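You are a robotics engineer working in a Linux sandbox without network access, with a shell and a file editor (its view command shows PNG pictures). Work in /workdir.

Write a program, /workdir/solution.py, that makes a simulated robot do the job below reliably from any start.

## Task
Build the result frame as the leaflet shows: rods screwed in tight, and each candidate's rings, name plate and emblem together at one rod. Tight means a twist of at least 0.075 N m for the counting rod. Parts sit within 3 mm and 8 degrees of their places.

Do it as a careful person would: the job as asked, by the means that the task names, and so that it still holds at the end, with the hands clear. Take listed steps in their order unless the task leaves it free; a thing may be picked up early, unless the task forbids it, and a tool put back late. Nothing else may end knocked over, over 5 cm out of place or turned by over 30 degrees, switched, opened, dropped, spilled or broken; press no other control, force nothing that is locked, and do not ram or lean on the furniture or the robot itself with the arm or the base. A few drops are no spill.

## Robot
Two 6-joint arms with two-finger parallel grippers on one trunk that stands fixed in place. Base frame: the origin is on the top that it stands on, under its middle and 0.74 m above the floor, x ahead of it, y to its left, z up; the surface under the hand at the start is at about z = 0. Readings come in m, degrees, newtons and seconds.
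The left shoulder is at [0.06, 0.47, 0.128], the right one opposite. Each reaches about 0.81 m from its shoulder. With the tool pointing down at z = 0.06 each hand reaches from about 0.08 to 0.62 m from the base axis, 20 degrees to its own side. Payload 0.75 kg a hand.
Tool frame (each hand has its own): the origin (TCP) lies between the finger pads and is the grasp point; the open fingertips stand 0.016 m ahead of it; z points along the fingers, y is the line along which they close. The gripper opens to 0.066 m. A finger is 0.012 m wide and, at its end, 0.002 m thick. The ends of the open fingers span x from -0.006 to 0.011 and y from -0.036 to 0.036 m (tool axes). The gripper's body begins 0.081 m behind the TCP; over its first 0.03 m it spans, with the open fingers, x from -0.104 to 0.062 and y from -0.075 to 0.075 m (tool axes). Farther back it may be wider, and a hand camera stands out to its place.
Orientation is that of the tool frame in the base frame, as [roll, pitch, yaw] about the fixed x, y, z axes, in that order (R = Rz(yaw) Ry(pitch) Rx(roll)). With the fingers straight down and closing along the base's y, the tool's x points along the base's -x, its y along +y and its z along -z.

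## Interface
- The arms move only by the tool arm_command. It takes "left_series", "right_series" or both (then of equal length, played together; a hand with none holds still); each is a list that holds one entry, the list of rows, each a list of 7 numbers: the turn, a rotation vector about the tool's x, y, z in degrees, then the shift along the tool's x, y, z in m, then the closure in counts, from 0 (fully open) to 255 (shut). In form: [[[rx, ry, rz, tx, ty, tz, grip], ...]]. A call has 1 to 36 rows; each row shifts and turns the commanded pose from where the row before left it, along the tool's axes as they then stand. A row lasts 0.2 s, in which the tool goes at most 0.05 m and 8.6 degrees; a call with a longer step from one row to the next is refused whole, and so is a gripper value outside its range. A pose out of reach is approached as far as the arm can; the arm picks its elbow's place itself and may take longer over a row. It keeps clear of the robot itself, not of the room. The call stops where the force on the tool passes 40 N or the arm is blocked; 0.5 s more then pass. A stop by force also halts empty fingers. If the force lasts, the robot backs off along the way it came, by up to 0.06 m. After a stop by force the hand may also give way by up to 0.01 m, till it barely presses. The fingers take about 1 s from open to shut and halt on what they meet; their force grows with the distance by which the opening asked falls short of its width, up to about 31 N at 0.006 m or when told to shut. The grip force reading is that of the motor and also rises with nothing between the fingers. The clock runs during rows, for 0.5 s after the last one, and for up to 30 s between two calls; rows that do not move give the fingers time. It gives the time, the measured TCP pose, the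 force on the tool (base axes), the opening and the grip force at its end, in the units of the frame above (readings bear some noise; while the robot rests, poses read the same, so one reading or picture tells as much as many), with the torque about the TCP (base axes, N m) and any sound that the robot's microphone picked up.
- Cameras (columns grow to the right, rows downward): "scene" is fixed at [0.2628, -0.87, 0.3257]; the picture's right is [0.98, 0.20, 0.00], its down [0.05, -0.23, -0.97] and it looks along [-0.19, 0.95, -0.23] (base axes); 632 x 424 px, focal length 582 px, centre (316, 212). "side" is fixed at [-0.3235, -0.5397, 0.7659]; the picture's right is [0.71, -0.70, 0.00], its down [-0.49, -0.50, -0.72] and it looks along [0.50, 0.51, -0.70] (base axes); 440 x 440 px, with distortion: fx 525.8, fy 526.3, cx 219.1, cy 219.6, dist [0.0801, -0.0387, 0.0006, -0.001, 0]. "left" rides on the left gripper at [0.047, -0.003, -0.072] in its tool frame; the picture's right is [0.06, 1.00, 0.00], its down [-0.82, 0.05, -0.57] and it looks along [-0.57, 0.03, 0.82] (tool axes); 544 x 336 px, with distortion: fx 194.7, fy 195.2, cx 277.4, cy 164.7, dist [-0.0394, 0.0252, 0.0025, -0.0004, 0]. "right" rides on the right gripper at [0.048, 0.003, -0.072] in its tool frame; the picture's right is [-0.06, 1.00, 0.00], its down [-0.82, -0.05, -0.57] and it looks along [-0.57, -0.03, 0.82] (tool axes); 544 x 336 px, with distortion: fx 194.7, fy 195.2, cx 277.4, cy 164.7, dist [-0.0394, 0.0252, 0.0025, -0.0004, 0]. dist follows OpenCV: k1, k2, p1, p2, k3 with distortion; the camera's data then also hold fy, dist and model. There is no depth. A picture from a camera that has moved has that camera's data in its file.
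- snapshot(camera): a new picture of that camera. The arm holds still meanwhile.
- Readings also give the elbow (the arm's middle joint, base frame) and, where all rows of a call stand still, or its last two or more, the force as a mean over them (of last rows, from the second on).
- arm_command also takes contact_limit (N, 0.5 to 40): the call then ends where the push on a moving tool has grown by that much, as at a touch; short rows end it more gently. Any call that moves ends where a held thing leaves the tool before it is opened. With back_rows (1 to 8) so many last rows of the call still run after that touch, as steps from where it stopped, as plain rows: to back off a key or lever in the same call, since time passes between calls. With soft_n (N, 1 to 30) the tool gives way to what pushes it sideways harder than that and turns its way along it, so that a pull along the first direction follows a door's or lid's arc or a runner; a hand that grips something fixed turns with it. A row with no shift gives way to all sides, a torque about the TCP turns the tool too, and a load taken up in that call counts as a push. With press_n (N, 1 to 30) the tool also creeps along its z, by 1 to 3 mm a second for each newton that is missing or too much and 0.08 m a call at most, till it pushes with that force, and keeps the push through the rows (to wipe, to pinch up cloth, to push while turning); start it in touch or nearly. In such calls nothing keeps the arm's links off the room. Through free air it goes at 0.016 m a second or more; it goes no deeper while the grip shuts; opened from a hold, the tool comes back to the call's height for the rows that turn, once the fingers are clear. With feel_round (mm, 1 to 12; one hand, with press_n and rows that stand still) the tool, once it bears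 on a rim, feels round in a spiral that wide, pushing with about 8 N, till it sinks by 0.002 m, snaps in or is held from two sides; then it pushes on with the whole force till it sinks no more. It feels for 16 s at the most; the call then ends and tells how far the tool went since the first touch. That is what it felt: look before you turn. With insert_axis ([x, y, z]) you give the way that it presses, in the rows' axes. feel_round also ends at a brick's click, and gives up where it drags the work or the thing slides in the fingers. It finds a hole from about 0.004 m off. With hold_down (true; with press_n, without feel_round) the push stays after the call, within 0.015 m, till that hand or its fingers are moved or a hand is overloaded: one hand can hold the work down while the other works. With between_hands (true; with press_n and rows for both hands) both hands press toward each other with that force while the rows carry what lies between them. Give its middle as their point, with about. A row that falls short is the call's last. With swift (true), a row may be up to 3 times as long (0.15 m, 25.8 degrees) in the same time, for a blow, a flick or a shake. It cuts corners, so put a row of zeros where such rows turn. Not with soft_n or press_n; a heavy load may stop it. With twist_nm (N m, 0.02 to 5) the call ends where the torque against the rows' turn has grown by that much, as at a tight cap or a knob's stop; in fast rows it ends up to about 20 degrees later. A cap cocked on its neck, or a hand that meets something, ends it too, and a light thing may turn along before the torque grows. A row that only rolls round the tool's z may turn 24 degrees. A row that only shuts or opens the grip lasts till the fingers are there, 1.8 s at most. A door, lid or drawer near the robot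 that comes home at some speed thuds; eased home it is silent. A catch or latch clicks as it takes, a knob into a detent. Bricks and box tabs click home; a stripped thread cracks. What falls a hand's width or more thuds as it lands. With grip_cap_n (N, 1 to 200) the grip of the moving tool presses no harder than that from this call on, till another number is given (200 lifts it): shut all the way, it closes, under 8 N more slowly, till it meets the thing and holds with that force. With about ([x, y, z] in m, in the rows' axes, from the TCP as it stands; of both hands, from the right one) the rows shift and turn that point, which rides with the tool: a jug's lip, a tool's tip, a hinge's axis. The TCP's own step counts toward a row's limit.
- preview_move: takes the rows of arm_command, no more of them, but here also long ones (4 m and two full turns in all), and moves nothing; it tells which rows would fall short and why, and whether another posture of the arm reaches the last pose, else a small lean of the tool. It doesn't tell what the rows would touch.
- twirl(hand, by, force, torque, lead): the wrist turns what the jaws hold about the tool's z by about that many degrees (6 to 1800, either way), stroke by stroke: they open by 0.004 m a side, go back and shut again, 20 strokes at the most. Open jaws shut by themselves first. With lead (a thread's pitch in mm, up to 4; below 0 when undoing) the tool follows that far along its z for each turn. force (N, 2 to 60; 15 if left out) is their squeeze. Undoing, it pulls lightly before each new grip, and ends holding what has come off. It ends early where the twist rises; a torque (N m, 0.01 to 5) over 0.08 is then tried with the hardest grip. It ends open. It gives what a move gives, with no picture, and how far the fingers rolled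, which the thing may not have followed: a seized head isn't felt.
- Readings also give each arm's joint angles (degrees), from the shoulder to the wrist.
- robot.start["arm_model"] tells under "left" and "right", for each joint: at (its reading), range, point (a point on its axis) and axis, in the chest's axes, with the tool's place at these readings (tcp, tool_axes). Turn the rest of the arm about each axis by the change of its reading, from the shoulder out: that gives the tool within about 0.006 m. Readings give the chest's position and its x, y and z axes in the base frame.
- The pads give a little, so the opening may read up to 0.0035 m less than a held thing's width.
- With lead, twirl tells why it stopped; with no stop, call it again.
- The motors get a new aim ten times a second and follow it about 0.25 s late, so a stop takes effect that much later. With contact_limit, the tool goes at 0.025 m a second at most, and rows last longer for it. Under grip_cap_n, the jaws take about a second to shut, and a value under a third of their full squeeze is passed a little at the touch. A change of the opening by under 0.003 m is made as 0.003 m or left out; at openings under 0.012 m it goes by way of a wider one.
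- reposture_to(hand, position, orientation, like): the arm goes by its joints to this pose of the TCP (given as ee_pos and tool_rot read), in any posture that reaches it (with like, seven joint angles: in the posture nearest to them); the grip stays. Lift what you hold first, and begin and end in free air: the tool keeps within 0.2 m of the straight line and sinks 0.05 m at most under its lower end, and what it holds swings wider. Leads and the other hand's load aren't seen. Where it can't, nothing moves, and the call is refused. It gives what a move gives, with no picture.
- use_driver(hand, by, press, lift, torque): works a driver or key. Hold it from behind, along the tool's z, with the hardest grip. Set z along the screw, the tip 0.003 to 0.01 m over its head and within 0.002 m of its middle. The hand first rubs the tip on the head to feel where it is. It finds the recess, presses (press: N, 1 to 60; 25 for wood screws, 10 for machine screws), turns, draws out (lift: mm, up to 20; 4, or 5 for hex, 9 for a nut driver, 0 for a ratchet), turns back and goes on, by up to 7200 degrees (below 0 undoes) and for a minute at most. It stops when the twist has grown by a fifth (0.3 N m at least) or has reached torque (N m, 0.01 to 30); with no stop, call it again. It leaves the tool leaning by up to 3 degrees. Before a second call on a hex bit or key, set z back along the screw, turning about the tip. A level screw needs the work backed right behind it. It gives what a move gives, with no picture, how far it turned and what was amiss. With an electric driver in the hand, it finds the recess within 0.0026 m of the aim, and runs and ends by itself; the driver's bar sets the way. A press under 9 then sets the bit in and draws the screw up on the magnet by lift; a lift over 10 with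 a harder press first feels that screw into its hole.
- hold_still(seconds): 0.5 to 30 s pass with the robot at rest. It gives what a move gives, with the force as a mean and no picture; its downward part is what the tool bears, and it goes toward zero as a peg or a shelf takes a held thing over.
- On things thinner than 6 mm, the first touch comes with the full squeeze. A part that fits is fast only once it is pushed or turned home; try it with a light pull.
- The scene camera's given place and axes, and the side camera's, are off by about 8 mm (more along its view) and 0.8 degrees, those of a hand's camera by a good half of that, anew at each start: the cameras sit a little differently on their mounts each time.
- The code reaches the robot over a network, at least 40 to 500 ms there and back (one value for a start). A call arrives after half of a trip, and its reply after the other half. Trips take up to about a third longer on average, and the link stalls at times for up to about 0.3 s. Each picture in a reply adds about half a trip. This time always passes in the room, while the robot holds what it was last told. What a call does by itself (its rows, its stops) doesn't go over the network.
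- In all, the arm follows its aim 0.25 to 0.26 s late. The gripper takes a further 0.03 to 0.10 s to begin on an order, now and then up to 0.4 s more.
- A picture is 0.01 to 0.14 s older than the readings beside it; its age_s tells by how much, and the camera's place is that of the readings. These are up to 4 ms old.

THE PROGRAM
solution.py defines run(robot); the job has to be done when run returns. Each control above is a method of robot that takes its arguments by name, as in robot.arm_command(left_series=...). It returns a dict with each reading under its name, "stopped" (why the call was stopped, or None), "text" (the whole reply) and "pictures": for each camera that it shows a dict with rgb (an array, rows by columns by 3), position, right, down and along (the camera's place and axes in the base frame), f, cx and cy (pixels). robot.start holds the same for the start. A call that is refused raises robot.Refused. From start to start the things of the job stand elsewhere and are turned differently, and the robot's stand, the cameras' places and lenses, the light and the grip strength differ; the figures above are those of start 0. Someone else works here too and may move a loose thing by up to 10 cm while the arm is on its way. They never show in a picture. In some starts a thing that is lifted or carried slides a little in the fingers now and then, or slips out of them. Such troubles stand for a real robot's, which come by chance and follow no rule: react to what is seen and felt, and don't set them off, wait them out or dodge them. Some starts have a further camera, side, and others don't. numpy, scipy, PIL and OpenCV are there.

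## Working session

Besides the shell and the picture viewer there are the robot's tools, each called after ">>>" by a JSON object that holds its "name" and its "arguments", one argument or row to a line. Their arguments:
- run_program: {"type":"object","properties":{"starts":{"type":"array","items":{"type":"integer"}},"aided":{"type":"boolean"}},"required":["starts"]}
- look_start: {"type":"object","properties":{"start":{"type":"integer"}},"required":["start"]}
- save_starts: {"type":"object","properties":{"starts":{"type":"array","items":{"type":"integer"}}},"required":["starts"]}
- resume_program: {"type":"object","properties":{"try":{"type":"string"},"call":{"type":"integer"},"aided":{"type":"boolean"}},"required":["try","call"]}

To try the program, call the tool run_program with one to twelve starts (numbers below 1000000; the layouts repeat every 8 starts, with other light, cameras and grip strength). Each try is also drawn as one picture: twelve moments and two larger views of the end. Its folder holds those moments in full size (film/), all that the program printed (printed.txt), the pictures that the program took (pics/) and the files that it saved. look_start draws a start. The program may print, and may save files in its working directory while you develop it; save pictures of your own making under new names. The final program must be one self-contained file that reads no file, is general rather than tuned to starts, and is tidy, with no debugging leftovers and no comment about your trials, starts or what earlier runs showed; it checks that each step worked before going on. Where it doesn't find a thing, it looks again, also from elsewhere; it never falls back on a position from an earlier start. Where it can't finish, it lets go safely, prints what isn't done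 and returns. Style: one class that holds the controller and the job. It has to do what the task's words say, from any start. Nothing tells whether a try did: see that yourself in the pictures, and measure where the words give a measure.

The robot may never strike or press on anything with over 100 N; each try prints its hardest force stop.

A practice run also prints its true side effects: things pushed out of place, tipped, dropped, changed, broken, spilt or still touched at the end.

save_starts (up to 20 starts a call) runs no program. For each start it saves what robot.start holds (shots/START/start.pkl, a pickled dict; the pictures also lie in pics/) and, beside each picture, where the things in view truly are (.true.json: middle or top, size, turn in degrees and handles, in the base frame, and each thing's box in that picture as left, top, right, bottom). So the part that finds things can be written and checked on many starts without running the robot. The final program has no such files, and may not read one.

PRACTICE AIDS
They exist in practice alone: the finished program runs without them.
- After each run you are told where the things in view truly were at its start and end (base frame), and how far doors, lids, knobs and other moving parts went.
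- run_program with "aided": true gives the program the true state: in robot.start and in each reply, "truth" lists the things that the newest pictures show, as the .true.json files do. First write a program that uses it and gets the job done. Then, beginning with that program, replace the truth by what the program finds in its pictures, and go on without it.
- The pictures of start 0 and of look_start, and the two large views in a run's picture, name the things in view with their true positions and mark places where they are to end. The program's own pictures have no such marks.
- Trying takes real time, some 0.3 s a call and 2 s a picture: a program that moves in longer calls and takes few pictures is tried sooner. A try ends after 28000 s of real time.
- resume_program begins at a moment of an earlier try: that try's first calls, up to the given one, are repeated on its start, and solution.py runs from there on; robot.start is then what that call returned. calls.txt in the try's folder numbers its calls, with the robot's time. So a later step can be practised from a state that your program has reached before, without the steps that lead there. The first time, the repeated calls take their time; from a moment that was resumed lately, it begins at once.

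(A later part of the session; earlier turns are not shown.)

```bash
cd /workdir && cat src/a_head.py src/b_see.py
```

```text
"""Builds the result frame with two arms and their hand cameras.

The arms are first calibrated against the parts on the table. Every part is then found by fitting
its edges to the pictures, looked at again before it is taken and while it is held, and checked
once it has been put in. Lengths are in metres and angles in degrees, unless a name says otherwise.
"""
from itertools import product
from types import SimpleNamespace

import cv2
import numpy as np
from numpy.linalg import inv, norm
from scipy.spatial import ConvexHull
from scipy.spatial.transform import Rotation

MM = 1e-3
HANDS = ("left", "right")
SIDE = {"left": 1, "right": -1}
X, Y, Z = np.eye(3)


# ---------------------------------------------------------------- frames

def shift(x=0.0, y=0.0, z=0.0):
    pose = np.eye(4)
    pose[:3, 3] = x, y, z
    return pose


def turn(axis, degrees):
    pose = np.eye(4)
    pose[:3, :3] = cv2.Rodrigues(np.radians(degrees) * axis)[0]
    return pose


def from_twist(twist):
    """The pose of a shift and a rotation vector in radians."""
    pose = shift(*twist[:3])
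    pose[:3, :3] = cv2.Rodrigues(np.array(twist[3:], float))[0]
    return pose


def to_twist(pose):
    return np.r_[pose[:3, 3], Rotation.from_matrix(pose[:3, :3]).as_rotvec()]


def apply(pose, points):
    return np.asarray(points) @ pose[:3, :3].T + pose[:3, 3]


def unit(vectors):
    return vectors / (norm(vectors, axis=-1, keepdims=True) + 1e-12)


def yaw_of(pose):
    return np.degrees(np.arctan2(pose[1, 0], pose[0, 0]))


def lean_of(pose):
    return np.degrees(np.arccos(np.clip(abs(pose[2, 2]), 0, 1)))


def pointing_down(azimuth, tilt=0.0):
    """A tool whose camera looks towards the azimuth and whose fingers lean that way by the tilt."""
    return turn(Z, azimuth) @ turn(Y, 180 - tilt)


# ---------------------------------------------------------------- arms

SHOULDER = np.array([0.06, 0.47, 0.128])
UPPER_ARM = np.array([0.06, 0.0, 0.3])
FOREARM = 0.3
WRIST_TO_TCP = 0.1997
JOINT_LOW = np.array([-170, -100, 22, -170, -100, -170])
JOINT_HIGH = np.array([170, 67, 170, 170, 121, 170])


def shoulder_of(hand):
    return SHOULDER * [1, SIDE[hand], 1]


def forward(hand, joints):
    """The tool's pose at these joint angles."""
    s = -SIDE[hand]
    return (shift(*shoulder_of(hand)) @ turn(Z, s * joints[0]) @ turn(Y, joints[1])
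            @ shift(*UPPER_ARM) @ turn(Y, joints[2] - 90) @ shift(FOREARM) @ turn(X, s * joints[3])
            @ turn(Y, joints[4]) @ turn(X, s * joints[5]) @ shift(WRIST_TO_TCP) @ turn(Y, 90))


def inverse(hand, tool):
    """The joint angles, with elbow and wrist up, for a pose of the tool; None if out of reach."""
    s = -SIDE[hand]
    wrist = apply(tool, [0, 0, -WRIST_TO_TCP]) - shoulder_of(hand)
    upper, span = norm(UPPER_ARM), norm(wrist)
    if not 0.05 < span < upper + FOREARM:
        return None
    waist = np.degrees(np.arctan2(wrist[1], wrist[0]))
    rise = np.arcsin(wrist[2] / span)
    lift = np.arccos((upper ** 2 + span ** 2 - FOREARM ** 2) / (2 * upper * span))
    bend = np.arccos((span ** 2 - upper ** 2 - FOREARM ** 2) / (2 * upper * FOREARM))
    rest = np.arctan2(UPPER_ARM[2], UPPER_ARM[0])
    shoulder, elbow = np.degrees([rest - rise - lift, np.pi / 2 - rest + bend])
    m = (turn(Z, waist) @ turn(Y, shoulder + elbow - 90)).T @ tool @ turn(Y, -90)
    a, b, c = np.degrees([np.arctan2(m[1, 0], -m[2, 0]), np.arccos(np.clip(m[0, 0], -1, 1)),
                          np.arctan2(m[0, 1], m[0, 2])])
    return np.array([s * waist, shoulder, elbow, s * a, b, s * c])


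# ---------------------------------------------------------------- shapes, given in mm

CLASSES = ("wood", "yellow", "green", "blue")
COLOURS = CLASSES + ("brass", "steel", "hole", "dark")


def solid(points, colour):
    """A convex body with its planes, its edges and the normals of the faces beside each edge."""
    points = np.asarray(points, float) * MM
    hull = ConvexHull(points)
    normals = hull.equations[:, :3]
    edges = [(points[np.delete(hull.simplices[a], k)], normals[[a, b]])
             for a in range(len(normals)) for k, b in enumerate(hull.neighbors[a])
             if a < b and normals[a] @ normals[b] < 0.9999]
    centre = (points.min(0) + points.max(0)) / 2
    return SimpleNamespace(
        planes=np.unique(hull.equations.round(7), axis=0), colour=COLOURS.index(colour),
        ends=np.array([e[0] for e in edges]), normals=np.array([e[1] for e in edges]),
        points=points, faces=points[hull.simplices], centre=centre, radius=norm(points - centre, axis=1).max())


def box(xs, ys, zs, colour):
    return solid([(x, y, z) for x in xs for y in ys for z in zs], colour)


def circle(radius, sides=24):
    angles = np.arange(sides) * 2 * np.pi / sides
    return np.c_[np.cos(angles), np.sin(angles)] * radius * 2 / (1 + np.cos(np.pi / sides))


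def round_body(x, y, profile, colour, sides=24):
    """A body of revolution about a vertical axis, from its (radius, height) pairs."""
    return solid([(x + a, y + b, z) for radius, z in profile for a, b in circle(radius, sides)], colour)


def hole(x, y, z, radius):
    return round_body(x, y, [(radius, z - 0.02), (radius, z + 0.02)], "hole", 12)


def cutout(outline, thickness, colour):
    """An upright flat figure from its (y, z) outline."""
    return solid([(x, y, z) for y, z in outline for x in (-thickness / 2, thickness / 2)], colour)


def around(middle, half):
    return middle - half, middle + half


def moved(solids, pose):
    return [solid(apply(pose, s.points) / MM, COLOURS[s.colour]) for s in solids if COLOURS[s.colour] != "hole"]


PITCH = 85
POCKET_X, HOLE_X = -34, 20
BASE_TOP, POCKET_DEPTH = 30, 8
RACK_TOP, RACK_PITCH, RACK_FLOOR = 40, 60, 6
ROD_LENGTH, STUD_LENGTH, THREAD_LENGTH = 105, 11, 6.5
RING_HEIGHT, BAR_HEIGHT, SOCKET_DEPTH, PEG_HEIGHT = 16, 18, 10, 12


def base_solids(colour):
    solids = [box(around(0, 55), around(0, 140), (16, BASE_TOP), colour),
              box(around(0, 55), around(0, 140), (0, 16), "dark")]
    rim = BASE_TOP, BASE_TOP + POCKET_DEPTH
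    for y in (-PITCH, 0, PITCH):
        solids.append(hole(HOLE_X, y, BASE_TOP, 3.4))
        for s in (-1, 1):
            solids.append(box(around(POCKET_X + s * 9.35, 1.15), around(y, 31.5), rim, "brass"))
            solids.append(box(around(POCKET_X, 10.5), around(y + s * 30.35, 1.15), rim, "brass"))
    return solids


def rack_solids(colour):
    return [box(around(0, 30), around(0, 90), (0, RACK_TOP), colour)]


def bar_solids(colour):
    return [box(around(0, 16), around(0, 110), (0, BAR_HEIGHT), colour)] + [
        box(around(0, 3.7), around(y, 3.7), (BAR_HEIGHT, BAR_HEIGHT + PEG_HEIGHT), "steel") for y in (-PITCH, 0, PITCH)]


def rod_solids(colour):
    return [round_body(0, 0, [(6, 0), (6, ROD_LENGTH - 1.4), (4.7, ROD_LENGTH)], colour, 16),
            round_body(0, 0, [(1.8, -STUD_LENGTH), (2.8, 2 - STUD_LENGTH), (2.8, 0)], colour, 12)]


def ring_solids(colour):
    edge = [(19.6, 0), (20.5, 0.5), (21, 1.4)]
    return [round_body(0, 0, edge + [(radius, RING_HEIGHT - z) for radius, z in edge], colour),
            hole(0, 0, RING_HEIGHT, 6.6)]


def plate_solids(colour):
    return [box(around(0, 7), around(0, 28), (0, 30), colour)]


def emblem_foot(colour):
    return [box(around(0, 12), around(0, 12), (0, 18), colour), box(around(0, 4), around(0, 4), (18, 32), colour)]


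def star_solids(colour):
    def corner(radius, degrees):
        return radius * np.sin(np.radians(degrees)), 39 + radius * np.cos(np.radians(degrees))
    return emblem_foot(colour) + [
        cutout([corner(0, 0), corner(10.6, a - 36), corner(24, a), corner(10.6, a + 36)], 9, colour)
        for a in range(0, 360, 72)]


def tree_solids(colour):
    return emblem_foot(colour) + [cutout(circle(17.4) + [0, 44.8], 9, colour)]


def book_solids(colour):
    return emblem_foot(colour) + [
        cutout([(0, 23), (s * 21.5, 28.5), (s * 21.5, 56), (0, 49)], 8.5, colour) for s in (-1, 1)]


def finger_solids(width, margin=0.0):
    """The fingers in the tool's frame, each as a pointed front and a root."""
    sections = [(16.5, -2, 8.5, 0, 3), (-22, -16, 16, 2, 17), (-40, -23, 22, 3, 22), (-52, -27, 32, 3, 22),
                (-78, -24, 24, 3, 22)]
    rings = [[(x, y, z + margin) for x in (back - margin, front + margin) for y in (inner - margin, outer + margin)]
             for z, back, front, inner, outer in sections]
    return [solid([(x, s * (width / MM / 2 + y), z) for x, y, z in sum(piece, [])], "dark")
            for s in (-1, 1) for piece in (rings[:3], rings[2:])]


def room_solids():
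    """What the hands keep away from: the mast, the arms' feet, and the back of the table with the leaflet."""
    solids = [round_body(0, 0, [(58, 0), (58, 45)], "dark", 12),
              solid([(x + a, b, z) for x, z in ((0, 0), (-30, 600)) for a, b in circle(42, 12)], "dark"),
              solid([(x, y, z) for x, z in ((415, 0), (470, 400), (700, 0), (700, 400)) for y in (-300, 300)], "dark")]
    for y in (-470, 470):
        solids += [round_body(60, y, [(104, 0), (104, 20)], "dark", 8), round_body(60, y, [(90, 0), (90, 100), (80, 170)], "dark", 12)]
    return solids


def body_solids():
    """The gripper behind its fingers: the rail, the cameras on both sides, the wrist."""
    return [box(xs, around(0, half), zs, "dark") for xs, half, zs in (
        ((-6, 6), 6, (-79, -71)), ((-26, 26), 75, (-105, -79)), ((-104, -26), 24, (-140, -85)),
        ((26, 62), 18, (-105, -68)), ((-36, 36), 40, (-200, -105)))]


def surface_points(solids, spacing=0.008):
    """Points spread over the faces of the solids, their corners among them."""
    points = []
    for face in np.concatenate([s.faces for s in solids]):
        steps = np.linspace(0, 1, int(norm(face - np.roll(face, 1, 0), axis=1).max() / spacing * 1.5) + 2)
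        a, b = (v.ravel() for v in np.meshgrid(steps, steps))
        points.append((np.c_[a, b, 1 - a - b] @ face)[a + b < 1.001])
    points = np.concatenate(points)
    spread = points[np.unique(np.round(points / spacing), axis=0, return_index=True)[1]]
    return np.concatenate([spread] + [s.points for s in solids])


def depth_in(solids, points):
    """How far each point lies outside the nearest of the solids; below zero inside."""
    return np.min([(points @ s.planes[:, :3].T + s.planes[:, 3]).max(-1) for s in solids], axis=0)


def cast(eye, points, bodies):
    """Along the rays from the eye to the points: how far the first body is, and its colour."""
    rays = unit(points - eye)
    first, colour = np.full(len(rays), np.inf), np.full(len(rays), -1)
    for pose, solids in bodies:
        origin, local = apply(inv(pose), eye), rays @ pose[:3, :3]
        for s in solids:
            to_centre = s.centre - origin
            room = to_centre @ to_centre - s.radius ** 2
            near = np.flatnonzero(local @ to_centre > (np.sqrt(room) if room > 0 else -np.inf))
            if len(near):
                slope = local[near] @ s.planes[:, :3].T + 1e-12
                t = -(s.planes[:, :3] @ origin + s.planes[:, 3]) / slope
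                enter, leave = np.where(slope < 0, t, 0).max(1), np.where(slope > 0, t, np.inf).min(1)
                hit = (enter < leave) & (enter > 0) & (enter < first[near])
                first[near[hit]], colour[near[hit]] = enter[hit], s.colour
    return first, colour


def edge_points(solids, eye, spacing):
    """Points on the edges that face the eye, with tangents, outward directions and colours."""
    ends = np.concatenate([s.ends for s in solids])
    normals = np.concatenate([s.normals for s in solids])
    colour = np.concatenate([np.full(len(s.ends), s.colour) for s in solids])
    sight, along = ends.mean(1) - eye, ends[:, 1] - ends[:, 0]
    facing = np.einsum("ijk,ik->ij", normals, sight) < 0
    sharp = (normals[:, 0] * normals[:, 1]).sum(1) < 0.8
    across = np.cross(along, sight)
    angle = norm(across, axis=1) / (sight ** 2).sum(1)
    seen = ((facing[:, 0] != facing[:, 1]) | (sharp & facing.all(1))) & (angle > spacing / 5)
    counts = np.where(seen, np.clip(np.round(angle / spacing), 1, 60), 0).astype(int)
    edge = np.repeat(np.arange(len(ends)), counts)
    part = (np.arange(len(edge)) - (np.cumsum(counts) - counts)[edge] + 0.5) / counts[edge]
    outward = unit(across) * np.sign((across * normals.sum(1)).sum(1))[:, None]
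    return ends[edge, 0] + part[:, None] * along[edge], unit(along)[edge], outward[edge], colour[edge]


# ---------------------------------------------------------------- pictures

def camera_pose(picture):
    u, _, vt = np.linalg.svd(np.c_[picture["right"], picture["down"], picture["along"]])
    pose = shift(*picture["position"])
    pose[:3, :3] = u @ vt
    return pose


def project(lens, points):
    """The pixels of points given in the camera's frame; far off the picture if they are behind it."""
    depth = np.maximum(points[..., 2], 1e-4)
    x, y = points[..., 0] / depth, points[..., 1] / depth
    k1, k2, p1, p2, k3 = lens.distortion
    r2 = np.minimum(x * x + y * y, 4.0)
    gain = 1 + r2 * (k1 + r2 * (k2 + r2 * k3))
    pixels = np.stack([x * gain + 2 * p1 * x * y + p2 * (r2 + 2 * x * x),
                       y * gain + 2 * p2 * x * y + p1 * (r2 + 2 * y * y)], -1)
    return np.where(points[..., 2:] > 0.01, pixels * lens.focal + lens.centre, -1e4)


def make_lens(picture):
    """A camera's optics, with the rays of a coarse grid of its pixels."""
    rows, columns = picture["rgb"].shape[:2]
    lens = SimpleNamespace(focal=np.array([picture["f"], picture.get("fy", picture["f"])]),
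                           centre=np.array([picture["cx"], picture["cy"]]) - 0.5,
                           distortion=np.array(picture.get("dist", np.zeros(5)), float),
                           size=np.array([columns, rows]), white=None)
    grid = np.stack(np.meshgrid(np.arange(1.5, columns, 4), np.arange(1.5, rows, 4)), -1)
    flat = cv2.undistortPoints(((grid - lens.centre) / lens.focal).reshape(-1, 1, 2), np.eye(3), lens.distortion)
    lens.rays = np.dstack([flat.reshape(grid.shape), np.ones(grid.shape[:2])])
    return lens


def sample(image, pixels):
    """An image's values at an array of rows of pixel positions; zero outside it."""
    return cv2.remap(image, np.clip(pixels, -9, 9999).astype(np.float32), None, cv2.INTER_LINEAR)


def white_of(images):
    """The colour cast of a camera, from the greyish pixels of its pictures."""
    pixels = np.concatenate([image[::4, ::4].reshape(-1, 3) for image in images]).astype(np.float32)
    grey = pixels[(pixels.max(1) > 70) & (pixels.min(1) > 0.65 * pixels.max(1))]
    return np.median(grey / grey.mean(1, keepdims=True), axis=0)


def ramp(values, start, end):
    return np.clip((values - start) / (end - start), 0, 1)


def classify(rgb, white):
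    """For each pixel, how surely it is wood, yellow, green or blue, from 0 to 255."""
    hue, saturation, value = cv2.split(cv2.cvtColor(
        cv2.GaussianBlur(rgb.astype(np.float32) / white, (0, 0), 0.6), cv2.COLOR_RGB2HSV))
< truncated lines 361-432 >
...k, self.bar, *self.rods, *self.plates, *self.emblems, *sum(self.rings, [])]

    def make_arm(self, hand):
        picture = self.reading["pictures"][hand]
        tool = self.read_tool(hand)
        return SimpleNamespace(
            hand=hand, lens=make_lens(picture), mount=inv(tool) @ camera_pose(picture), errors=np.zeros(18),
            command=inverse(hand, tool), expected=inverse(hand, tool), slack=np.zeros(6),
            grip=0, load=None, grasp=None, parked=False)

    @staticmethod
    def make_part(kind, colour):
        """A part's pose is None till it is found, and is given in the tool's frame while it is held."""
        name = f"{colour} {kind}" if colour in CLASSES[1:] else kind
        shape, turns, grips, entry = KINDS[kind]
        solids = shape(colour)
        return SimpleNamespace(kind=kind, colour=colour, name=name, solids=solids, bare=solids,
                               points=surface_points(solids), turns=turns, grips=grips, entry=entry,
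                               pose=None, holder=None, slot=None, done=False)

    def read_tool(self, hand):
        tool = shift(*self.reading[hand + "_ee_pos"])
        tool[:3, :3] = Rotation.from_euler("xyz", self.reading[hand + "_tool_rot"], degrees=True).as_matrix()
        return tool

    # ------------------------------------------------------------ seeing

    @staticmethod
    def true_tool(arm, joints, errors=None):
        errors = arm.errors if errors is None else errors
        stand = shift(*shoulder_of(arm.hand))
        return stand @ from_twist(errors[:6]) @ inv(stand) @ forward(arm.hand, joints + np.degrees(errors[6:12]))

    def camera_of(self, view, errors=None):
        errors = view.arm.errors if errors is None else errors
        return self.true_tool(view.arm, view.joints, errors) @ view.arm.mount @ from_twist(errors[12:])

    def pose_in(self, view, part):
        """Where a part is at the moment of a picture."""
        if part.holder is None:
            return part.pose
        return self.true_tool(part.holder, view.joints if part.holder is view.arm else self.joints(part.holder)) @ part.pose

    def make_view(self, arm, picture):
        joints = inverse(arm.hand, camera_pose(picture) @ inv(arm.mount))
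        view = SimpleNamespace(arm=arm, joints=joints, rgb=picture["rgb"], classes=None,
                               fingers=finger_solids(self.reading[arm.hand + "_width"], 1.2))
        if arm.lens.white is not None:
            view.classes = classify(view.rgb, arm.lens.white)
        return view

    def bodies_in(self, view, without=None):
        known = [(self.pose_in(view, part), part.solids) for part in self.parts
                 if part.pose is not None and part is not without]
        return known + [(self.true_tool(view.arm, view.joints), view.fingers)]

    def match(self, view, part, reach, plain):
        """Finds the part's edges in a picture within so many pixels of where they should be. Unless any
        plain edge will do, its outline must have its colour on the inside."""
        lens, camera, pose = view.arm.lens, self.camera_of(view), self.pose_in(view, part)
        to_camera = inv(camera) @ pose
        points, tangent, outward, colour = edge_points(part.solids, inv(to_camera)[:3, 3], 4 / lens.focal[0])
        pixels = project(lens, apply(to_camera, points))
        distance = norm(apply(to_camera, points), axis=1)
        shown = np.flatnonzero((pixels > 3).all(1) & (pixels < lens.size - 4).all(1) & (distance < 0.5))
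        beside = points[shown] + outward[shown] * distance[shown, None] * 0.002
        first, behind = cast(camera[:3, 3], apply(pose, beside), self.bodies_in(view))
        outer = (behind != colour[shown]) & (colour[shown] != COLOURS.index("dark")) | plain
        keep = (first > distance[shown] - 0.0015) & (outer | (reach <= 3))
        shown, outer = shown[keep], outer[keep]
        if not len(shown):
            return None
        points, pixels, colour = points[shown], pixels[shown], colour[shown]
        along = unit(project(lens, apply(to_camera, points + 1e-4 * tangent[shown])) - pixels)
        normal = along[:, ::-1] * [1, -1]
        out = project(lens, apply(to_camera, points + 1e-4 * outward[shown])) - pixels
        normal *= np.sign((normal * out).sum(1))[:, None]

        steps = np.arange(-reach - 2, reach + 2.1, 0.5)
        line = pixels[:, None] + steps[:, None] * normal[:, None]
        image = view.rgb.astype(np.float32)
        profile = sum(sample(image, line + k * along[:, None]) for k in (-1, 0, 1)) / 3
        suits = membership(sample(view.classes, line), colour)
        is_hole = colour == COLOURS.index("hole")
        suits[is_hole] = -profile[is_hole].mean(2) / 30
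        strength = norm(profile[:, 2:] - profile[:, :-2], axis=2)
        before, peak, after = strength[:, 2:-4], strength[:, 3:-3], strength[:, 4:-2]
        contrasting = outer & (colour != COLOURS.index("steel")) & (not plain)
        sense = np.where(contrasting[:, None], ramp(suits[:, :-8] - suits[:, 8:], 0.05, 0.4), 0.6)
        inside = ((line > 0) & (line < lens.size - 1)).all(2)
        score = (((peak >= before) & (peak > after) & inside[:, :-8] & inside[:, 8:]) * ramp(peak, 2, 14) * sense)
        best = (score * np.exp(-(steps[4:-4] / reach) ** 2)).argmax(1)[:, None]
        before, peak, after, weight = (np.take_along_axis(v, best, 1)[:, 0] for v in (before, peak, after, score))
        offset = steps[4:-4][best[:, 0]] + 0.25 * np.clip((before - after) / (before - 2 * peak + after - 1e-6), -1, 1)
        return SimpleNamespace(view=view, part=part, points=points, normal=normal, weight=weight, outer=outer & ~is_hole,
                               found=pixels + offset[:, None] * normal, miss=offset)

    @staticmethod
    def hinge(pose):
        """The frame in which a held part of this pose slides and swivels: at the pads, z along the part."""
        return shift(*PAD) @ turn(Y, np.degrees(np.arctan2(pose[0, 2], pose[2, 2])))

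    def adjust(self, matches, parts, priors, spread, scale, arms=()):
        """One robust Gauss-Newton step on the parts' poses and the errors of the arms."""
        column = {id(item): 6 * i for i, item in enumerate(parts)}
        column.update({id(arm): 6 * len(parts) + 18 * i for i, arm in enumerate(arms)})
        weights = np.concatenate([spread] * len(parts) + [ARM_SPREAD] * len(arms)) ** -2.0
        pivots = {id(part): self.hinge(prior) if part.holder else shift(*prior[:3, 3])
                  for part, prior in zip(parts, priors)}
        state = np.concatenate([to_twist(inv(pivots[id(part)]) @ part.pose @ inv(prior) @ pivots[id(part)])
                                for part, prior in zip(parts, priors)]
                               + [arm.errors for arm in arms])
        hessian, gradient, sways = np.diag(weights), weights * state, {}
        for m in matches:
            view, lens, camera = m.view, m.view.arm.lens, self.camera_of(m.view)
            to_camera = inv(camera) @ self.pose_in(view, m.part)
            seen = apply(to_camera, m.points)
            pixels = project(lens, seen)
            m.miss = ((pixels - m.found) * m.normal).sum(1)
            slope = np.stack([((project(lens, seen + 1e-6 * e) - pixels) * m.normal).sum(1) for e in (X, Y, Z)], 1) / 1e-6
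            to_pivot = inv(pivots[id(m.part)]) @ m.part.pose
            local = slope @ to_camera[:3, :3] @ to_pivot[:3, :3].T
            jacobian = np.c_[local, np.cross(apply(to_pivot, m.points), local)]
            columns = column[id(m.part)] + np.arange(6)
            if id(view.arm) in column:
                if id(view) not in sways:
                    sways[id(view)] = np.array([to_twist(inv(camera) @ self.camera_of(view, view.arm.errors + 1e-6 * e))
                                                for e in np.eye(18)]).T / 1e-6
                jacobian = np.c_[jacobian, -np.c_[slope, np.cross(seen, slope)] @ sways[id(view)]]
                columns = np.r_[columns, column[id(view.arm)] + np.arange(18)]
            weighted = jacobian.T * (m.weight / (1 + (m.miss / scale) ** 2))
            hessian[np.ix_(columns, columns)] += weighted @ jacobian
            gradient[columns] += weighted @ m.miss
        step = -np.linalg.solve(hessian, gradient)
        for part in parts:
            part.pose = pivots[id(part)] @ from_twist(step[column[id(part)]:][:6]) @ inv(pivots[id(part)]) @ part.pose
        for arm in arms:
            arm.errors = arm.errors + step[column[id(arm)]:][:18]

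    def fit(self, views, parts, spread=RESTING, reaches=(8, 4, 2), arms=(), priors=None, plain=False):
        """Fits the parts to the pictures and returns the last matches."""
        priors = priors or [part.pose for part in parts]
        for reach in reaches:
            matches = [m for view, part in product(views, parts) if (m := self.match(view, part, reach, plain))]
            for scale in (reach / 2, reach / 3, reach / 4):
                self.adjust(matches, parts, priors, spread, scale, arms)
        return matches

    @staticmethod
    def support(matches):
        """The share of the outline that was found in its place; little if little of it shows."""
        found = sum((m.outer & (m.weight > 0.15) & (abs(m.miss) < 1.2)).sum() for m in matches)
        return found / (sum(m.outer.sum() for m in matches) + 3)

    @staticmethod
    def agreement(matches):
        """How closely all the edges were found, from 0 to 1."""
        found = sum((ramp(m.weight, 0, 0.4) * np.exp(-m.miss ** 2)).sum() for m in matches)
        return found / (sum(len(m.miss) for m in matches) + 3)

    def evidence(self, view, part):
        """Per pixel: 1 where the part's colour shows unexplained, -1 where it does not, 0 if unknown."""
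        lens, camera = view.arm.lens, self.camera_of(view)
        first, _ = cast(camera[:3, 3], apply(camera, lens.rays.reshape(-1, 3)), self.bodies_in(view, part))
        free = cv2.resize(np.isinf(first).reshape(lens.rays.shape[:2]).astype(np.uint8), tuple(lens.size))
        colours = view.classes.astype(np.float32) / 255
        own = colours[..., CLASSES.index(part.colour)] + (colours[..., 1] if part is self.base else 0)
        known = cv2.erode(free, np.ones((5, 5))) * np.maximum(ramp(view.rgb.max(2), 35, 60), own)
        return np.dstack([(2 * np.minimum(own, 1) - 1) * known, known]).astype(np.float32)

    def guesses(self, views, part, count):
        """The upright poses on the table at which the part's colour and section agree best with the pictures."""
        solids = [s for s in part.bare if COLOURS[s.colour] == part.colour]
        corners = np.concatenate([s.points for s in solids])
        low, high, size = corners[:, 2].min(), corners[:, 2].max(), norm(corners[:, :2], axis=1).max()
        step = 0.005 if size > 0.05 else 0.003
        grid = np.stack(np.meshgrid(*(np.arange(a, b, step) for a, b in TABLE), indexing="ij"), -1)
        heights = np.linspace(low, high, 9)[[1, 4, 7]]
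        layers = np.zeros((3, *grid.shape), np.float32)
        for view in views:
            evidence, to_camera = self.evidence(view, part), inv(self.camera_of(view))
            for layer, z in zip(layers, heights):
                seen = apply(to_camera, np.dstack([grid, np.full(grid.shape[:2], z)]))
                layer += sample(evidence, project(view.arm.lens, seen)) * ramp(norm(seen, axis=2), 0.6, 0.3)[..., None]
        layers = layers[..., 0] / (layers[..., 1] + 0.3)
        span = np.arange(-round(size / step) - 3, round(size / step) + 4) * step
        patch = np.stack(np.meshgrid(span, span, indexing="ij"), -1)
        yaws = [0] if part.kind == "ring" else np.arange(-90, 90, 4 if size > 0.05 else 12)
        scores = np.zeros((len(yaws), *grid.shape[:2]), np.float32)
        for score, yaw in zip(scores, yaws):
            for k, (layer, z) in enumerate(zip(layers, heights)):
                depth = depth_in(solids, apply(turn(Z, -yaw), np.dstack([patch, np.full(patch.shape[:2], z)])))
                inside, rim = depth < step / 4, (depth > step) & (depth < 3 * step)
                kernel = inside / inside.sum() / 3 - (k == 1) * rim / rim.sum() / 3
                score += cv2.filter2D(layer, -1, kernel.astype(np.float32), borderType=cv2.BORDER_CONSTANT)
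        best, poses = scores.max(0), []
        while len(poses) < count and best.max() > 0.25:
            i, j = np.unravel_index(best.argmax(), best.shape)
            poses.append(shift(*grid[i, j]) @ turn(Z, yaws[scores[:, i, j].argmax()]))
            best[norm(grid - grid[i, j], axis=2) < 0.025] = 0
        return poses

    def find(self, views, part):
        """Looks for a part all over the table in these pictures, and tells whether it shows."""
        before, best, best_support = part.pose, None, 0.55
        quarters = (0, 90) if part.kind in FIGURES else (0,)
        for guess in [pose @ turn(Z, angle) for pose in self.guesses(views, part, 4) for angle in quarters]:
            part.pose = guess
            support = self.support(self.fit(views, [part]))
            if support > best_support + 0.05 and not self.overlaps(part):
                best, best_support = part.pose, support
            if best_support > 0.85:
                break
        part.pose = before if best is None else best
        return best is not None

    def overlaps(self, part):
        middle = apply(part.pose, part.bare[0].centre)
        return any(depth_in(other.solids, apply(inv(other.pose), middle)) < 0.003 for other in self.parts
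                   if other is not part and other.pose is not None and other.holder is None and other.slot is None)

    def calibrate(self, views):
        """Finds the base in each picture by itself, then the arms' errors that make the pictures agree."""
        arms = list(self.arms.values())
        for arm in arms:
            arm.errors = np.zeros(18)
            arm.lens.white = white_of([view.rgb for view in views if view.arm is arm])
        matches, poses = [], []
        for view in views:
            view.classes = classify(view.rgb, view.arm.lens.white)
            for guess in self.guesses([view], self.base, 1):
                self.base.pose = guess
                found = self.fit([view], [self.base], FLOATING, (14, 10, 6, 4, 3, 2))
                if self.support(found) > 0.5:
                    matches += found
                    poses.append([*guess[:2, 3], yaw_of(guess)])
        if any(sum(m.view.arm is arm for m in matches) < 2 for arm in arms):
            return False
        x, y, yaw = np.median(poses, axis=0)
        self.base.pose = prior = shift(x, y) @ turn(Z, yaw)
        for scale in np.geomspace(40, 0.7, 12):
            self.adjust(matches, [self.base], [prior], RESTING, scale, arms)
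        matches = self.fit(views, [self.base], RESTING, (4, 3, 2), arms)
        return all(self.support([m for m in matches if m.view.arm is arm]) > 0.55
                   and (abs(arm.errors) < 5 * ARM_SPREAD).all() for arm in arms)
```

```bash
cd /workdir && tail -n 18 src/a_head.py; sed -n 1,62p src/b_see.py; cat src/c_move.py
```

```text
def classify(rgb, white):
    """For each pixel, how surely it is wood, yellow, green or blue, from 0 to 255."""
    hue, saturation, value = cv2.split(cv2.cvtColor(
        cv2.GaussianBlur(rgb.astype(np.float32) / white, (0, 0), 0.6), cv2.COLOR_RGB2HSV))
    lit = ramp(saturation * value, 6, 14)
    bands = [(20, 24, 36, 39, 0.15, 0.28), (35, 39, 60, 75, 0.22, 0.42),
             (65, 90, 160, 180, 0.10, 0.26), (213, 218, 245, 260, 0.16, 0.34)]
    return np.dstack([255 * ramp(hue, a, b) * ramp(hue, d, c) * ramp(saturation, low, high) * lit
                      for a, b, c, d, low, high in bands]).astype(np.uint8)


def membership(classes, colour):
    """How well pixels with these class values suit the colours, from 0 to 1."""
    weights = np.r_[[[1, 0, 0, 0], [0.45, 1, 0, 0], [0, 0, 1, 0], [0, 0, 0, 1], [0.7, 1, 0, 0]], -np.ones((3, 4))][colour]
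    mixed = (classes * weights[:, None]).sum(-1) / 255
    return np.clip(np.where(weights[:, :1] < 0, 1 + mixed, mixed), 0, 1)


# ---------------------------------------------------------------- the job

CANDIDATES = (("yellow", 5, "star"), ("green", 3, "tree"), ("blue", 2, "book"))
FIGURES = [figure for _, _, figure in CANDIDATES]
ROUND, TWOFOLD = range(0, 360, 15), (0, 180)
# For each kind of part: its shape, the turns that leave it the same, its grips (height, direction and
# width), and how far it goes down from its first touch to its seat.
KINDS = {"base": (base_solids, (0,), [], 0),
         "rack": (rack_solids, TWOFOLD, [], 0),
         "rod": (rod_solids, ROUND, [(40, 0, 12)], STUD_LENGTH - THREAD_LENGTH),
         "ring": (ring_solids, ROUND, [(9.5, 0, 42)], None),
         "plate": (plate_solids, TWOFOLD, [(22, 0, 14), (22, 90, 56)], POCKET_DEPTH),
         "bar": (bar_solids, TWOFOLD, [(10, 0, 32)], SOCKET_DEPTH),
         "star": (star_solids, TWOFOLD, [(10, 0, 24), (38, 0, 9)], PEG_HEIGHT),
         "tree": (tree_solids, TWOFOLD, [(10, 0, 24), (38, 0, 9)], PEG_HEIGHT),
         "book": (book_solids, TWOFOLD, [(10, 0, 24), (38, 0, 9)], PEG_HEIGHT)}
PAD = np.array([0.002, 0.0, 0.0105])
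TILTS = (0, 10, 20, 30, 40, -15, -30)
HOVER, RELEASE, ROD_OPENING = 0.026, 0.008, 0.028
# How far the arm's aim may lie below a part that bears on a rim, and where a part is tried if it does not go in.
PUSH = 0.003
TRIES = [(0, 0)] * 3 + [tuple(point * MM) for radius, count in ((0.7, 3), (1.7, 6), (2.5, 6)) for point in circle(radius, count)]
TIGHT = 0.075
# Where the right hand looks over the table from: x, y, z, azimuth and tilt. The left hand mirrors it.
STATIONS = [(0.30, -0.38, 0.24, -45, 15), (0.25, -0.38, 0.24, -90, 0), (0.25, -0.22, 0.25, 0, 4),
            (0.20, -0.20, 0.25, 0, -12), (0.15, -0.22, 0.25, 0, -28), (0.18, -0.14, 0.25, 90, -15),
            (0.20, -0.04, 0.20, 170, -8), (0.19, 0.0, 0.18, 90, 20), (0.17, -0.03, 0.18, 20, -5)]
MORE_STATIONS = [(0.10, -0.22, 0.24, -135, 0), (0.32, -0.25, 0.24, -90, 0), (0.12, -0.22, 0.24, 135, 0)]
TABLE = (-0.08, 0.46), (-0.62, 0.62)
# Spreads of a part's pose (metres, radians): on the table, free in space, seen again, in its seat,
# firm in the fingers, and slid in them. A round rod can also lean sideways between the pads.
RESTING = np.array([0.02, 0.02, 1e-6, 1e-5, 1e-5, 0.3])
FLOATING = np.array([0.02, 0.02, 0.01, 0.06, 0.06, 0.2])
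REVISITED = np.array([0.002, 0.002, 0.0002, 0.0005, 0.0005, 0.02])
SEATED = np.array([0.0006, 0.0006, 0.0003, 0.003, 0.003, 0.01])
HELD = np.array([0.0006, 0.0003, 0.0008, 0.005, 0.005, 0.005])
SLID = np.array([0.0006, 0.0003, 0.003, 0.005, 0.1, 0.005])
SLID_ROD = np.array([0.001, 0.0006, 0.003, 0.03, 0.1, 0.01])
# Spreads of an arm's errors: its stand (a twist), its joints (radians), its camera (a twist).
ARM_SPREAD = np.r_[[0.004] * 3, [0.007] * 3, 0.01, 0.02, 0.02, 0.06, 0.06, 0.06, [0.005] * 3, [0.005] * 3]


class ResultFrameJob:
    def __init__(self, robot):
        self.robot = robot
        self.reading = robot.start
        self.arms = {hand: self.make_arm(hand) for hand in HANDS}
        self.room = room_solids()
        self.failed = []
        self.body_points, self.finger_points = surface_points(body_solids()), surface_points(finger_solids(0), 0.006)
        self.base, self.rack, self.bar = (self.make_part(kind, "wood") for kind in ("base", "rack", "bar"))
        self.rods = [self.make_part("rod", "steel") for _ in CANDIDATES]
        for k, rod in enumerate(self.rods):
            rod.slot = shift(0, (1 - k) * RACK_PITCH * MM, (RACK_FLOOR + STUD_LENGTH) * MM)
        self.rings = [[self.make_part("ring", colour) for _ in range(votes)] for colour, votes, _ in CANDIDATES]
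        self.plates = [self.make_part("plate", colour) for colour, _, _ in CANDIDATES]
        self.emblems = [self.make_part(figure, colour) for colour, _, figure in CANDIDATES]
        self.parts = [self.base, self.rack, self.bar, *self.rods, *self.plates, *self.emblems, *sum(self.rings, [])]

    def make_arm(self, hand):
        picture = self.reading["pictures"][hand]

    # ------------------------------------------------------------ moving

    def joints(self, arm):
        return inverse(arm.hand, self.read_tool(arm.hand))

    def tool(self, arm):
        return self.true_tool(arm, self.joints(arm))

    def width(self, arm):
        return self.reading[arm.hand + "_width"]

    @staticmethod
    def solve(arm, tool):
        """The joint readings at which the tool truly has this pose; None if the arm cannot take it."""
        stand = shift(*shoulder_of(arm.hand))
        joints = inverse(arm.hand, stand @ inv(from_twist(arm.errors[:6])) @ inv(stand) @ tool)
        if joints is None:
            return None
        joints = joints - np.degrees(arm.errors[6:12])
        return joints if ((JOINT_LOW <= joints) & (joints <= JOINT_HIGH)).all() else None

    def send(self, arm, rows, **options):
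        """Plays rows, and tells whether they ran to their end."""
        for start in range(0, len(rows), 36):
            part = [[*map(float, row), arm.grip] for row in rows[start:start + 36]]
            self.reading = self.robot.arm_command(**{arm.hand + "_series": [part]}, **options)
            if self.reading["stopped"] or "out of reach" in self.reading["text"]:
                self.rebase(arm)
                return False
        return True

    def rebase(self, arm):
        """Notes that the arm's aim now lies where the arm is."""
        arm.command = arm.command - arm.slack + self.joints(arm) - arm.expected
        arm.expected, arm.slack = self.joints(arm), np.zeros(6)

    def relax(self, arm):
        """Takes the aim back to where the arm is, so that it neither presses nor creeps."""
        before = arm.command
        self.rebase(arm)
        self.send(arm, self.rows_between(arm, np.linspace(before, arm.command, 3)))

    def roll(self, arm, angle):
        """Turns the wrist about the fingers' axis and returns the twist that it then reads."""
        count, change = int(abs(angle) / 22) + 1, -SIDE[arm.hand] * angle * np.eye(6)[5]
        arm.command, arm.expected = arm.command + change, arm.expected + change
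        self.send(arm, [[0, 0, angle / count, 0, 0, 0]] * count)
        return -self.read_tool(arm.hand)[:3, 2] @ self.reading[arm.hand + "_moment"]

    def play(self, arm, path, speed=0.035, **options):
        """Moves through a list of joint angles. Each joint's aim leads it by what its friction takes."""
        if not path:
            return False
        last, aims = self.joints(arm), [arm.command]
        for joints in path:
            reach = norm(apply(forward(arm.hand, joints), [0, 0, -WRIST_TO_TCP])[:2] - shoulder_of(arm.hand)[:2])
            lead = np.sign(joints - last) * np.array([0.2, 0.1 + 1.1 * reach, 0.35, 0.1, 0.1, 0.2])
            lead = np.where(abs(joints - last) > 0.02, lead, arm.slack)
            aims.append(aims[-1] + joints - last + lead - arm.slack)
            last, arm.slack = joints, lead
        aims = np.array(aims)
        fine = np.concatenate([np.linspace(a, b, int(abs(b - a).max() / 3) + 1, endpoint=False)
                               for a, b in zip(aims, aims[1:])] + [aims[-1:]])
        steps = self.rows_between(arm, fine)
        length = np.r_[0, np.cumsum(np.maximum(norm(steps[:, 3:], axis=1) / speed, norm(steps[:, :3], axis=1) / 6.5))]
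        phase = np.linspace(0, 1, int(length[-1] * 1.25) + 2)
        along = (phase - 0.2 * np.sin(2 * np.pi * phase) / (2 * np.pi)) * length[-1]
        arm.command, arm.expected, arm.parked = aims[-1], last, False
        return self.send(arm, self.rows_between(arm, np.array([np.interp(along, length, q) for q in fine.T]).T), **options)

    @staticmethod
    def rows_between(arm, path):
        poses = [forward(arm.hand, joints) for joints in path]
        steps = np.array([to_twist(inv(a) @ b) for a, b in zip(poses, poses[1:])])
        return np.c_[np.degrees(steps[:, 3:]), steps[:, :3]]

    def straight(self, arm, start, goal):
        """Joint angles along the straight way between two poses, as far as it is within reach."""
        twist = to_twist(inv(start) @ goal)
        path = []
        for part in np.linspace(0, 1, int(norm(twist[:3]) / 0.012 + norm(twist[3:]) / 0.15) + 2)[1:]:
            joints = self.solve(arm, start @ from_twist(twist * part))
            if joints is None:
                break
            path.append(joints)
        return path

    def move(self, arm, goal, point=(0, 0, 0), speed=0.02, **options):
        """A straight move that ends with a point of the tool in its place. The wrist's joints stick and
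        slip, so small corrections are left to the first three joints."""
        path, now = self.straight(arm, self.tool(arm), goal), self.joints(arm)
        if not path:
            return False
        still = (abs(path[-1] - now) < 0.6) & (np.arange(6) >= 3)
        for i, joints in enumerate(path):
            wanted, joints = apply(self.true_tool(arm, joints), point), np.where(still, now, joints)
            at = apply(self.true_tool(arm, joints), point)
            slope = np.array([apply(self.true_tool(arm, joints + 0.01 * e), point) - at for e in np.eye(6)[:3]]).T / 0.01
            path[i] = joints + np.r_[np.linalg.solve(slope, wanted - at), 0, 0, 0]
        return self.play(arm, path, speed, **options)

    def offset(self, arm, goal, point=(0, 0, 0)):
        return apply(self.tool(arm), point) - apply(goal, point)

    def lag(self, arm, point):
        """How far a point of the tool is above where the arm's aim would put it, friction aside."""
        return apply(self.read_tool(arm.hand), point)[2] - apply(forward(arm.hand, arm.command - arm.slack), point)[2]

    def settle(self, arm, goal, point=(0, 0, 0), within=0.001, tries=6):
        """Corrects till a point of the tool is in its place, and tells whether it got there."""
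        for attempt in range(tries + 1):
            off, angle = self.offset(arm, goal, point), np.degrees(norm(to_twist(inv(goal) @ self.tool(arm))[3:]))
            if norm(off[:2]) < within and abs(off[2]) < max(within, 0.001) and angle < 1.2:
                return True
            if attempt == tries or not self.move(arm, goal, point):
                return False

    def set_grip(self, arm, width, **options):
        arm.grip = int(np.clip(round(255 * (1 - width / 0.066)), 0, 255))
        self.send(arm, np.zeros((1, 6)), **options)
        return self.width(arm)

    def hand_points(self, width, load=None):
        """Points on the gripper at this opening, and on what it holds, in the tool's frame."""
        fingers = self.finger_points + np.sign(self.finger_points[:, 1:2] + 1e-9) * Y * width / 2
        tips = self.finger_points[:, 1] == 0
        points = [self.body_points, fingers, fingers[tips] * [1, -1, 1]]
        return np.concatenate(points + ([apply(load.pose, load.points)] if load else []))

    def clearance(self, points, without=(), limit=0.03, leeway=0.0):
        """How far these points are from the parts that are not held, and from the room with some leeway."""
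        least = limit
        bodies = [(part.pose, part.solids, 0) for part in self.parts
                  if part.pose is not None and part.holder is None and not any(part is other for other in without)]
        low, high = points.min(0), points.max(0)
        for pose, solids, extra in bodies + [(np.eye(4), self.room, leeway)]:
            for s in solids:
                centre = apply(pose, s.centre)
                if norm(centre - np.clip(centre, low, high)) < s.radius + least:
                    near = points[((points - centre) ** 2).sum(1) < (s.radius + least) ** 2]
                    if len(near):
                        least = min(least, depth_in([s], apply(inv(pose), near)).min() + extra)
        return least

    def climb(self, arm, pose, height):
        """Joint angles from a pose up to a height. Where the arm is too short, the tool leans outwards."""
        outwards = np.cross(unit((pose[:3, 3] - shoulder_of(arm.hand)) * [1, 1, 0]), Z)
        path, lean = [], 0
        for z in np.linspace(pose[2, 3], max(height, pose[2, 3]), int(max(height - pose[2, 3], 0) / 0.02) + 2):
            while True:
                joints = self.solve(arm, shift(*pose[:2, 3], z) @ turn(outwards, lean) @ shift(*-pose[:3, 3]) @ pose)
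                if joints is not None and (joints[2] > 30 or z - pose[2, 3] < 0.03):
                    break
                lean += 4
                if lean > 40:
                    return None
            path.append(joints)
        return path

    def route(self, arm, goal):
        """Up, across and down to a pose, as low as leaves the hand and its load well clear of everything."""
        start, points = self.tool(arm), self.hand_points(self.width(arm), arm.load)
        hub = self.solve(arm, shift(0.25, 0.24 * SIDE[arm.hand], 0.28) @ pointing_down(0))
        best, best_room, leeway = None, 0.0, max(0, 0.012 - depth_in(self.room, apply(start, points)).min())
        lowest = min(start[2, 3], goal[2, 3])
        for height, detour in [(h, d) for d in (False, True) for h in np.arange(lowest, 0.34, 0.025)]:
            up, down = self.climb(arm, start, height), self.climb(arm, goal, height)
            if up is None or down is None:
                continue
            stops = [up[-1], np.r_[hub[:5], (up[-1][5] + down[-1][5]) / 2], down[-1]] if detour else [up[-1], down[-1]]
            across = [q for a, b in zip(stops, stops[1:])
                      for q in np.linspace(a, b, int((abs(b - a) / [3, 3, 3, 6, 6, 10]).max()) + 2)]
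            room = 0.02
            for joints in across:
                swept = apply(self.true_tool(arm, joints), points)
                room = min(room, self.clearance(swept, limit=0.02, leeway=leeway), swept[:, 2].min() - 0.06)
                if room <= best_room:
                    break
            else:
                best, best_room = up[1:] + across[1:] + down[-2::-1], room
                if room >= 0.02:
                    break
        return best

    def travel(self, arm, goal):
        return self.play(arm, self.route(arm, goal))

    def reaches(self, arm, goal, rise):
        """Asks the robot whether it would go to a pose, coming down on it from so high."""
        path = self.route(arm, shift(0, 0, rise) @ goal)
        if path is None:
            return False
        path = [self.joints(arm)] + path[::-len(path) // 24][::-1] + self.straight(
            arm, shift(0, 0, rise) @ goal, shift(0, 0, -0.004) @ goal)[::-2][::-1]
        rows = self.rows_between(arm, np.array(path) - path[0] + arm.command - arm.slack)
        try:
            reply = self.robot.preview_move(**{arm.hand + "_series": [[[*map(float, row), arm.grip] for row in rows]]})
        except self.robot.Refused:
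            return False
        return "fall short" not in reply["text"]

    def look(self, arm):
        return self.make_view(arm, self.robot.snapshot(camera=arm.hand)["pictures"][arm.hand])

    def park(self, arm):
        """Takes a hand out of the way; if that fails, by way of the open table in front of it."""
        rest = shift(0.28, 0.42 * SIDE[arm.hand], 0.26) @ pointing_down(0)
        for _ in range(3):
            arm.parked = arm.parked or self.travel(arm, rest)
            if arm.parked:
                return
            self.travel(arm, shift(0.04, 0, 0.02) @ self.tool(arm))
        raise RuntimeError(f"the {arm.hand} arm cannot get out of the way")

    def make_way(self, arm):
        self.park(self.arms["left" if arm.hand == "right" else "right"])

    def survey(self, arm, stations):
        """Pictures from stations given for the right hand as x, y, z, azimuth and tilt, raised above the frame."""
        views, s = [], -SIDE[arm.hand]
        top = max(solid.points[:, 2].max() for solid in self.base.solids)
        self.make_way(arm)
        for x, y, z, azimuth, tilt in stations:
            pose = pointing_down(s * azimuth, tilt)
            lowest = apply(pose, self.hand_points(self.width(arm), arm.load))[:, 2].min()
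            if self.travel(arm, shift(x, s * y, max(z, top + 0.025 - lowest)) @ pose):
                views.append(self.look(arm))
        return views
```

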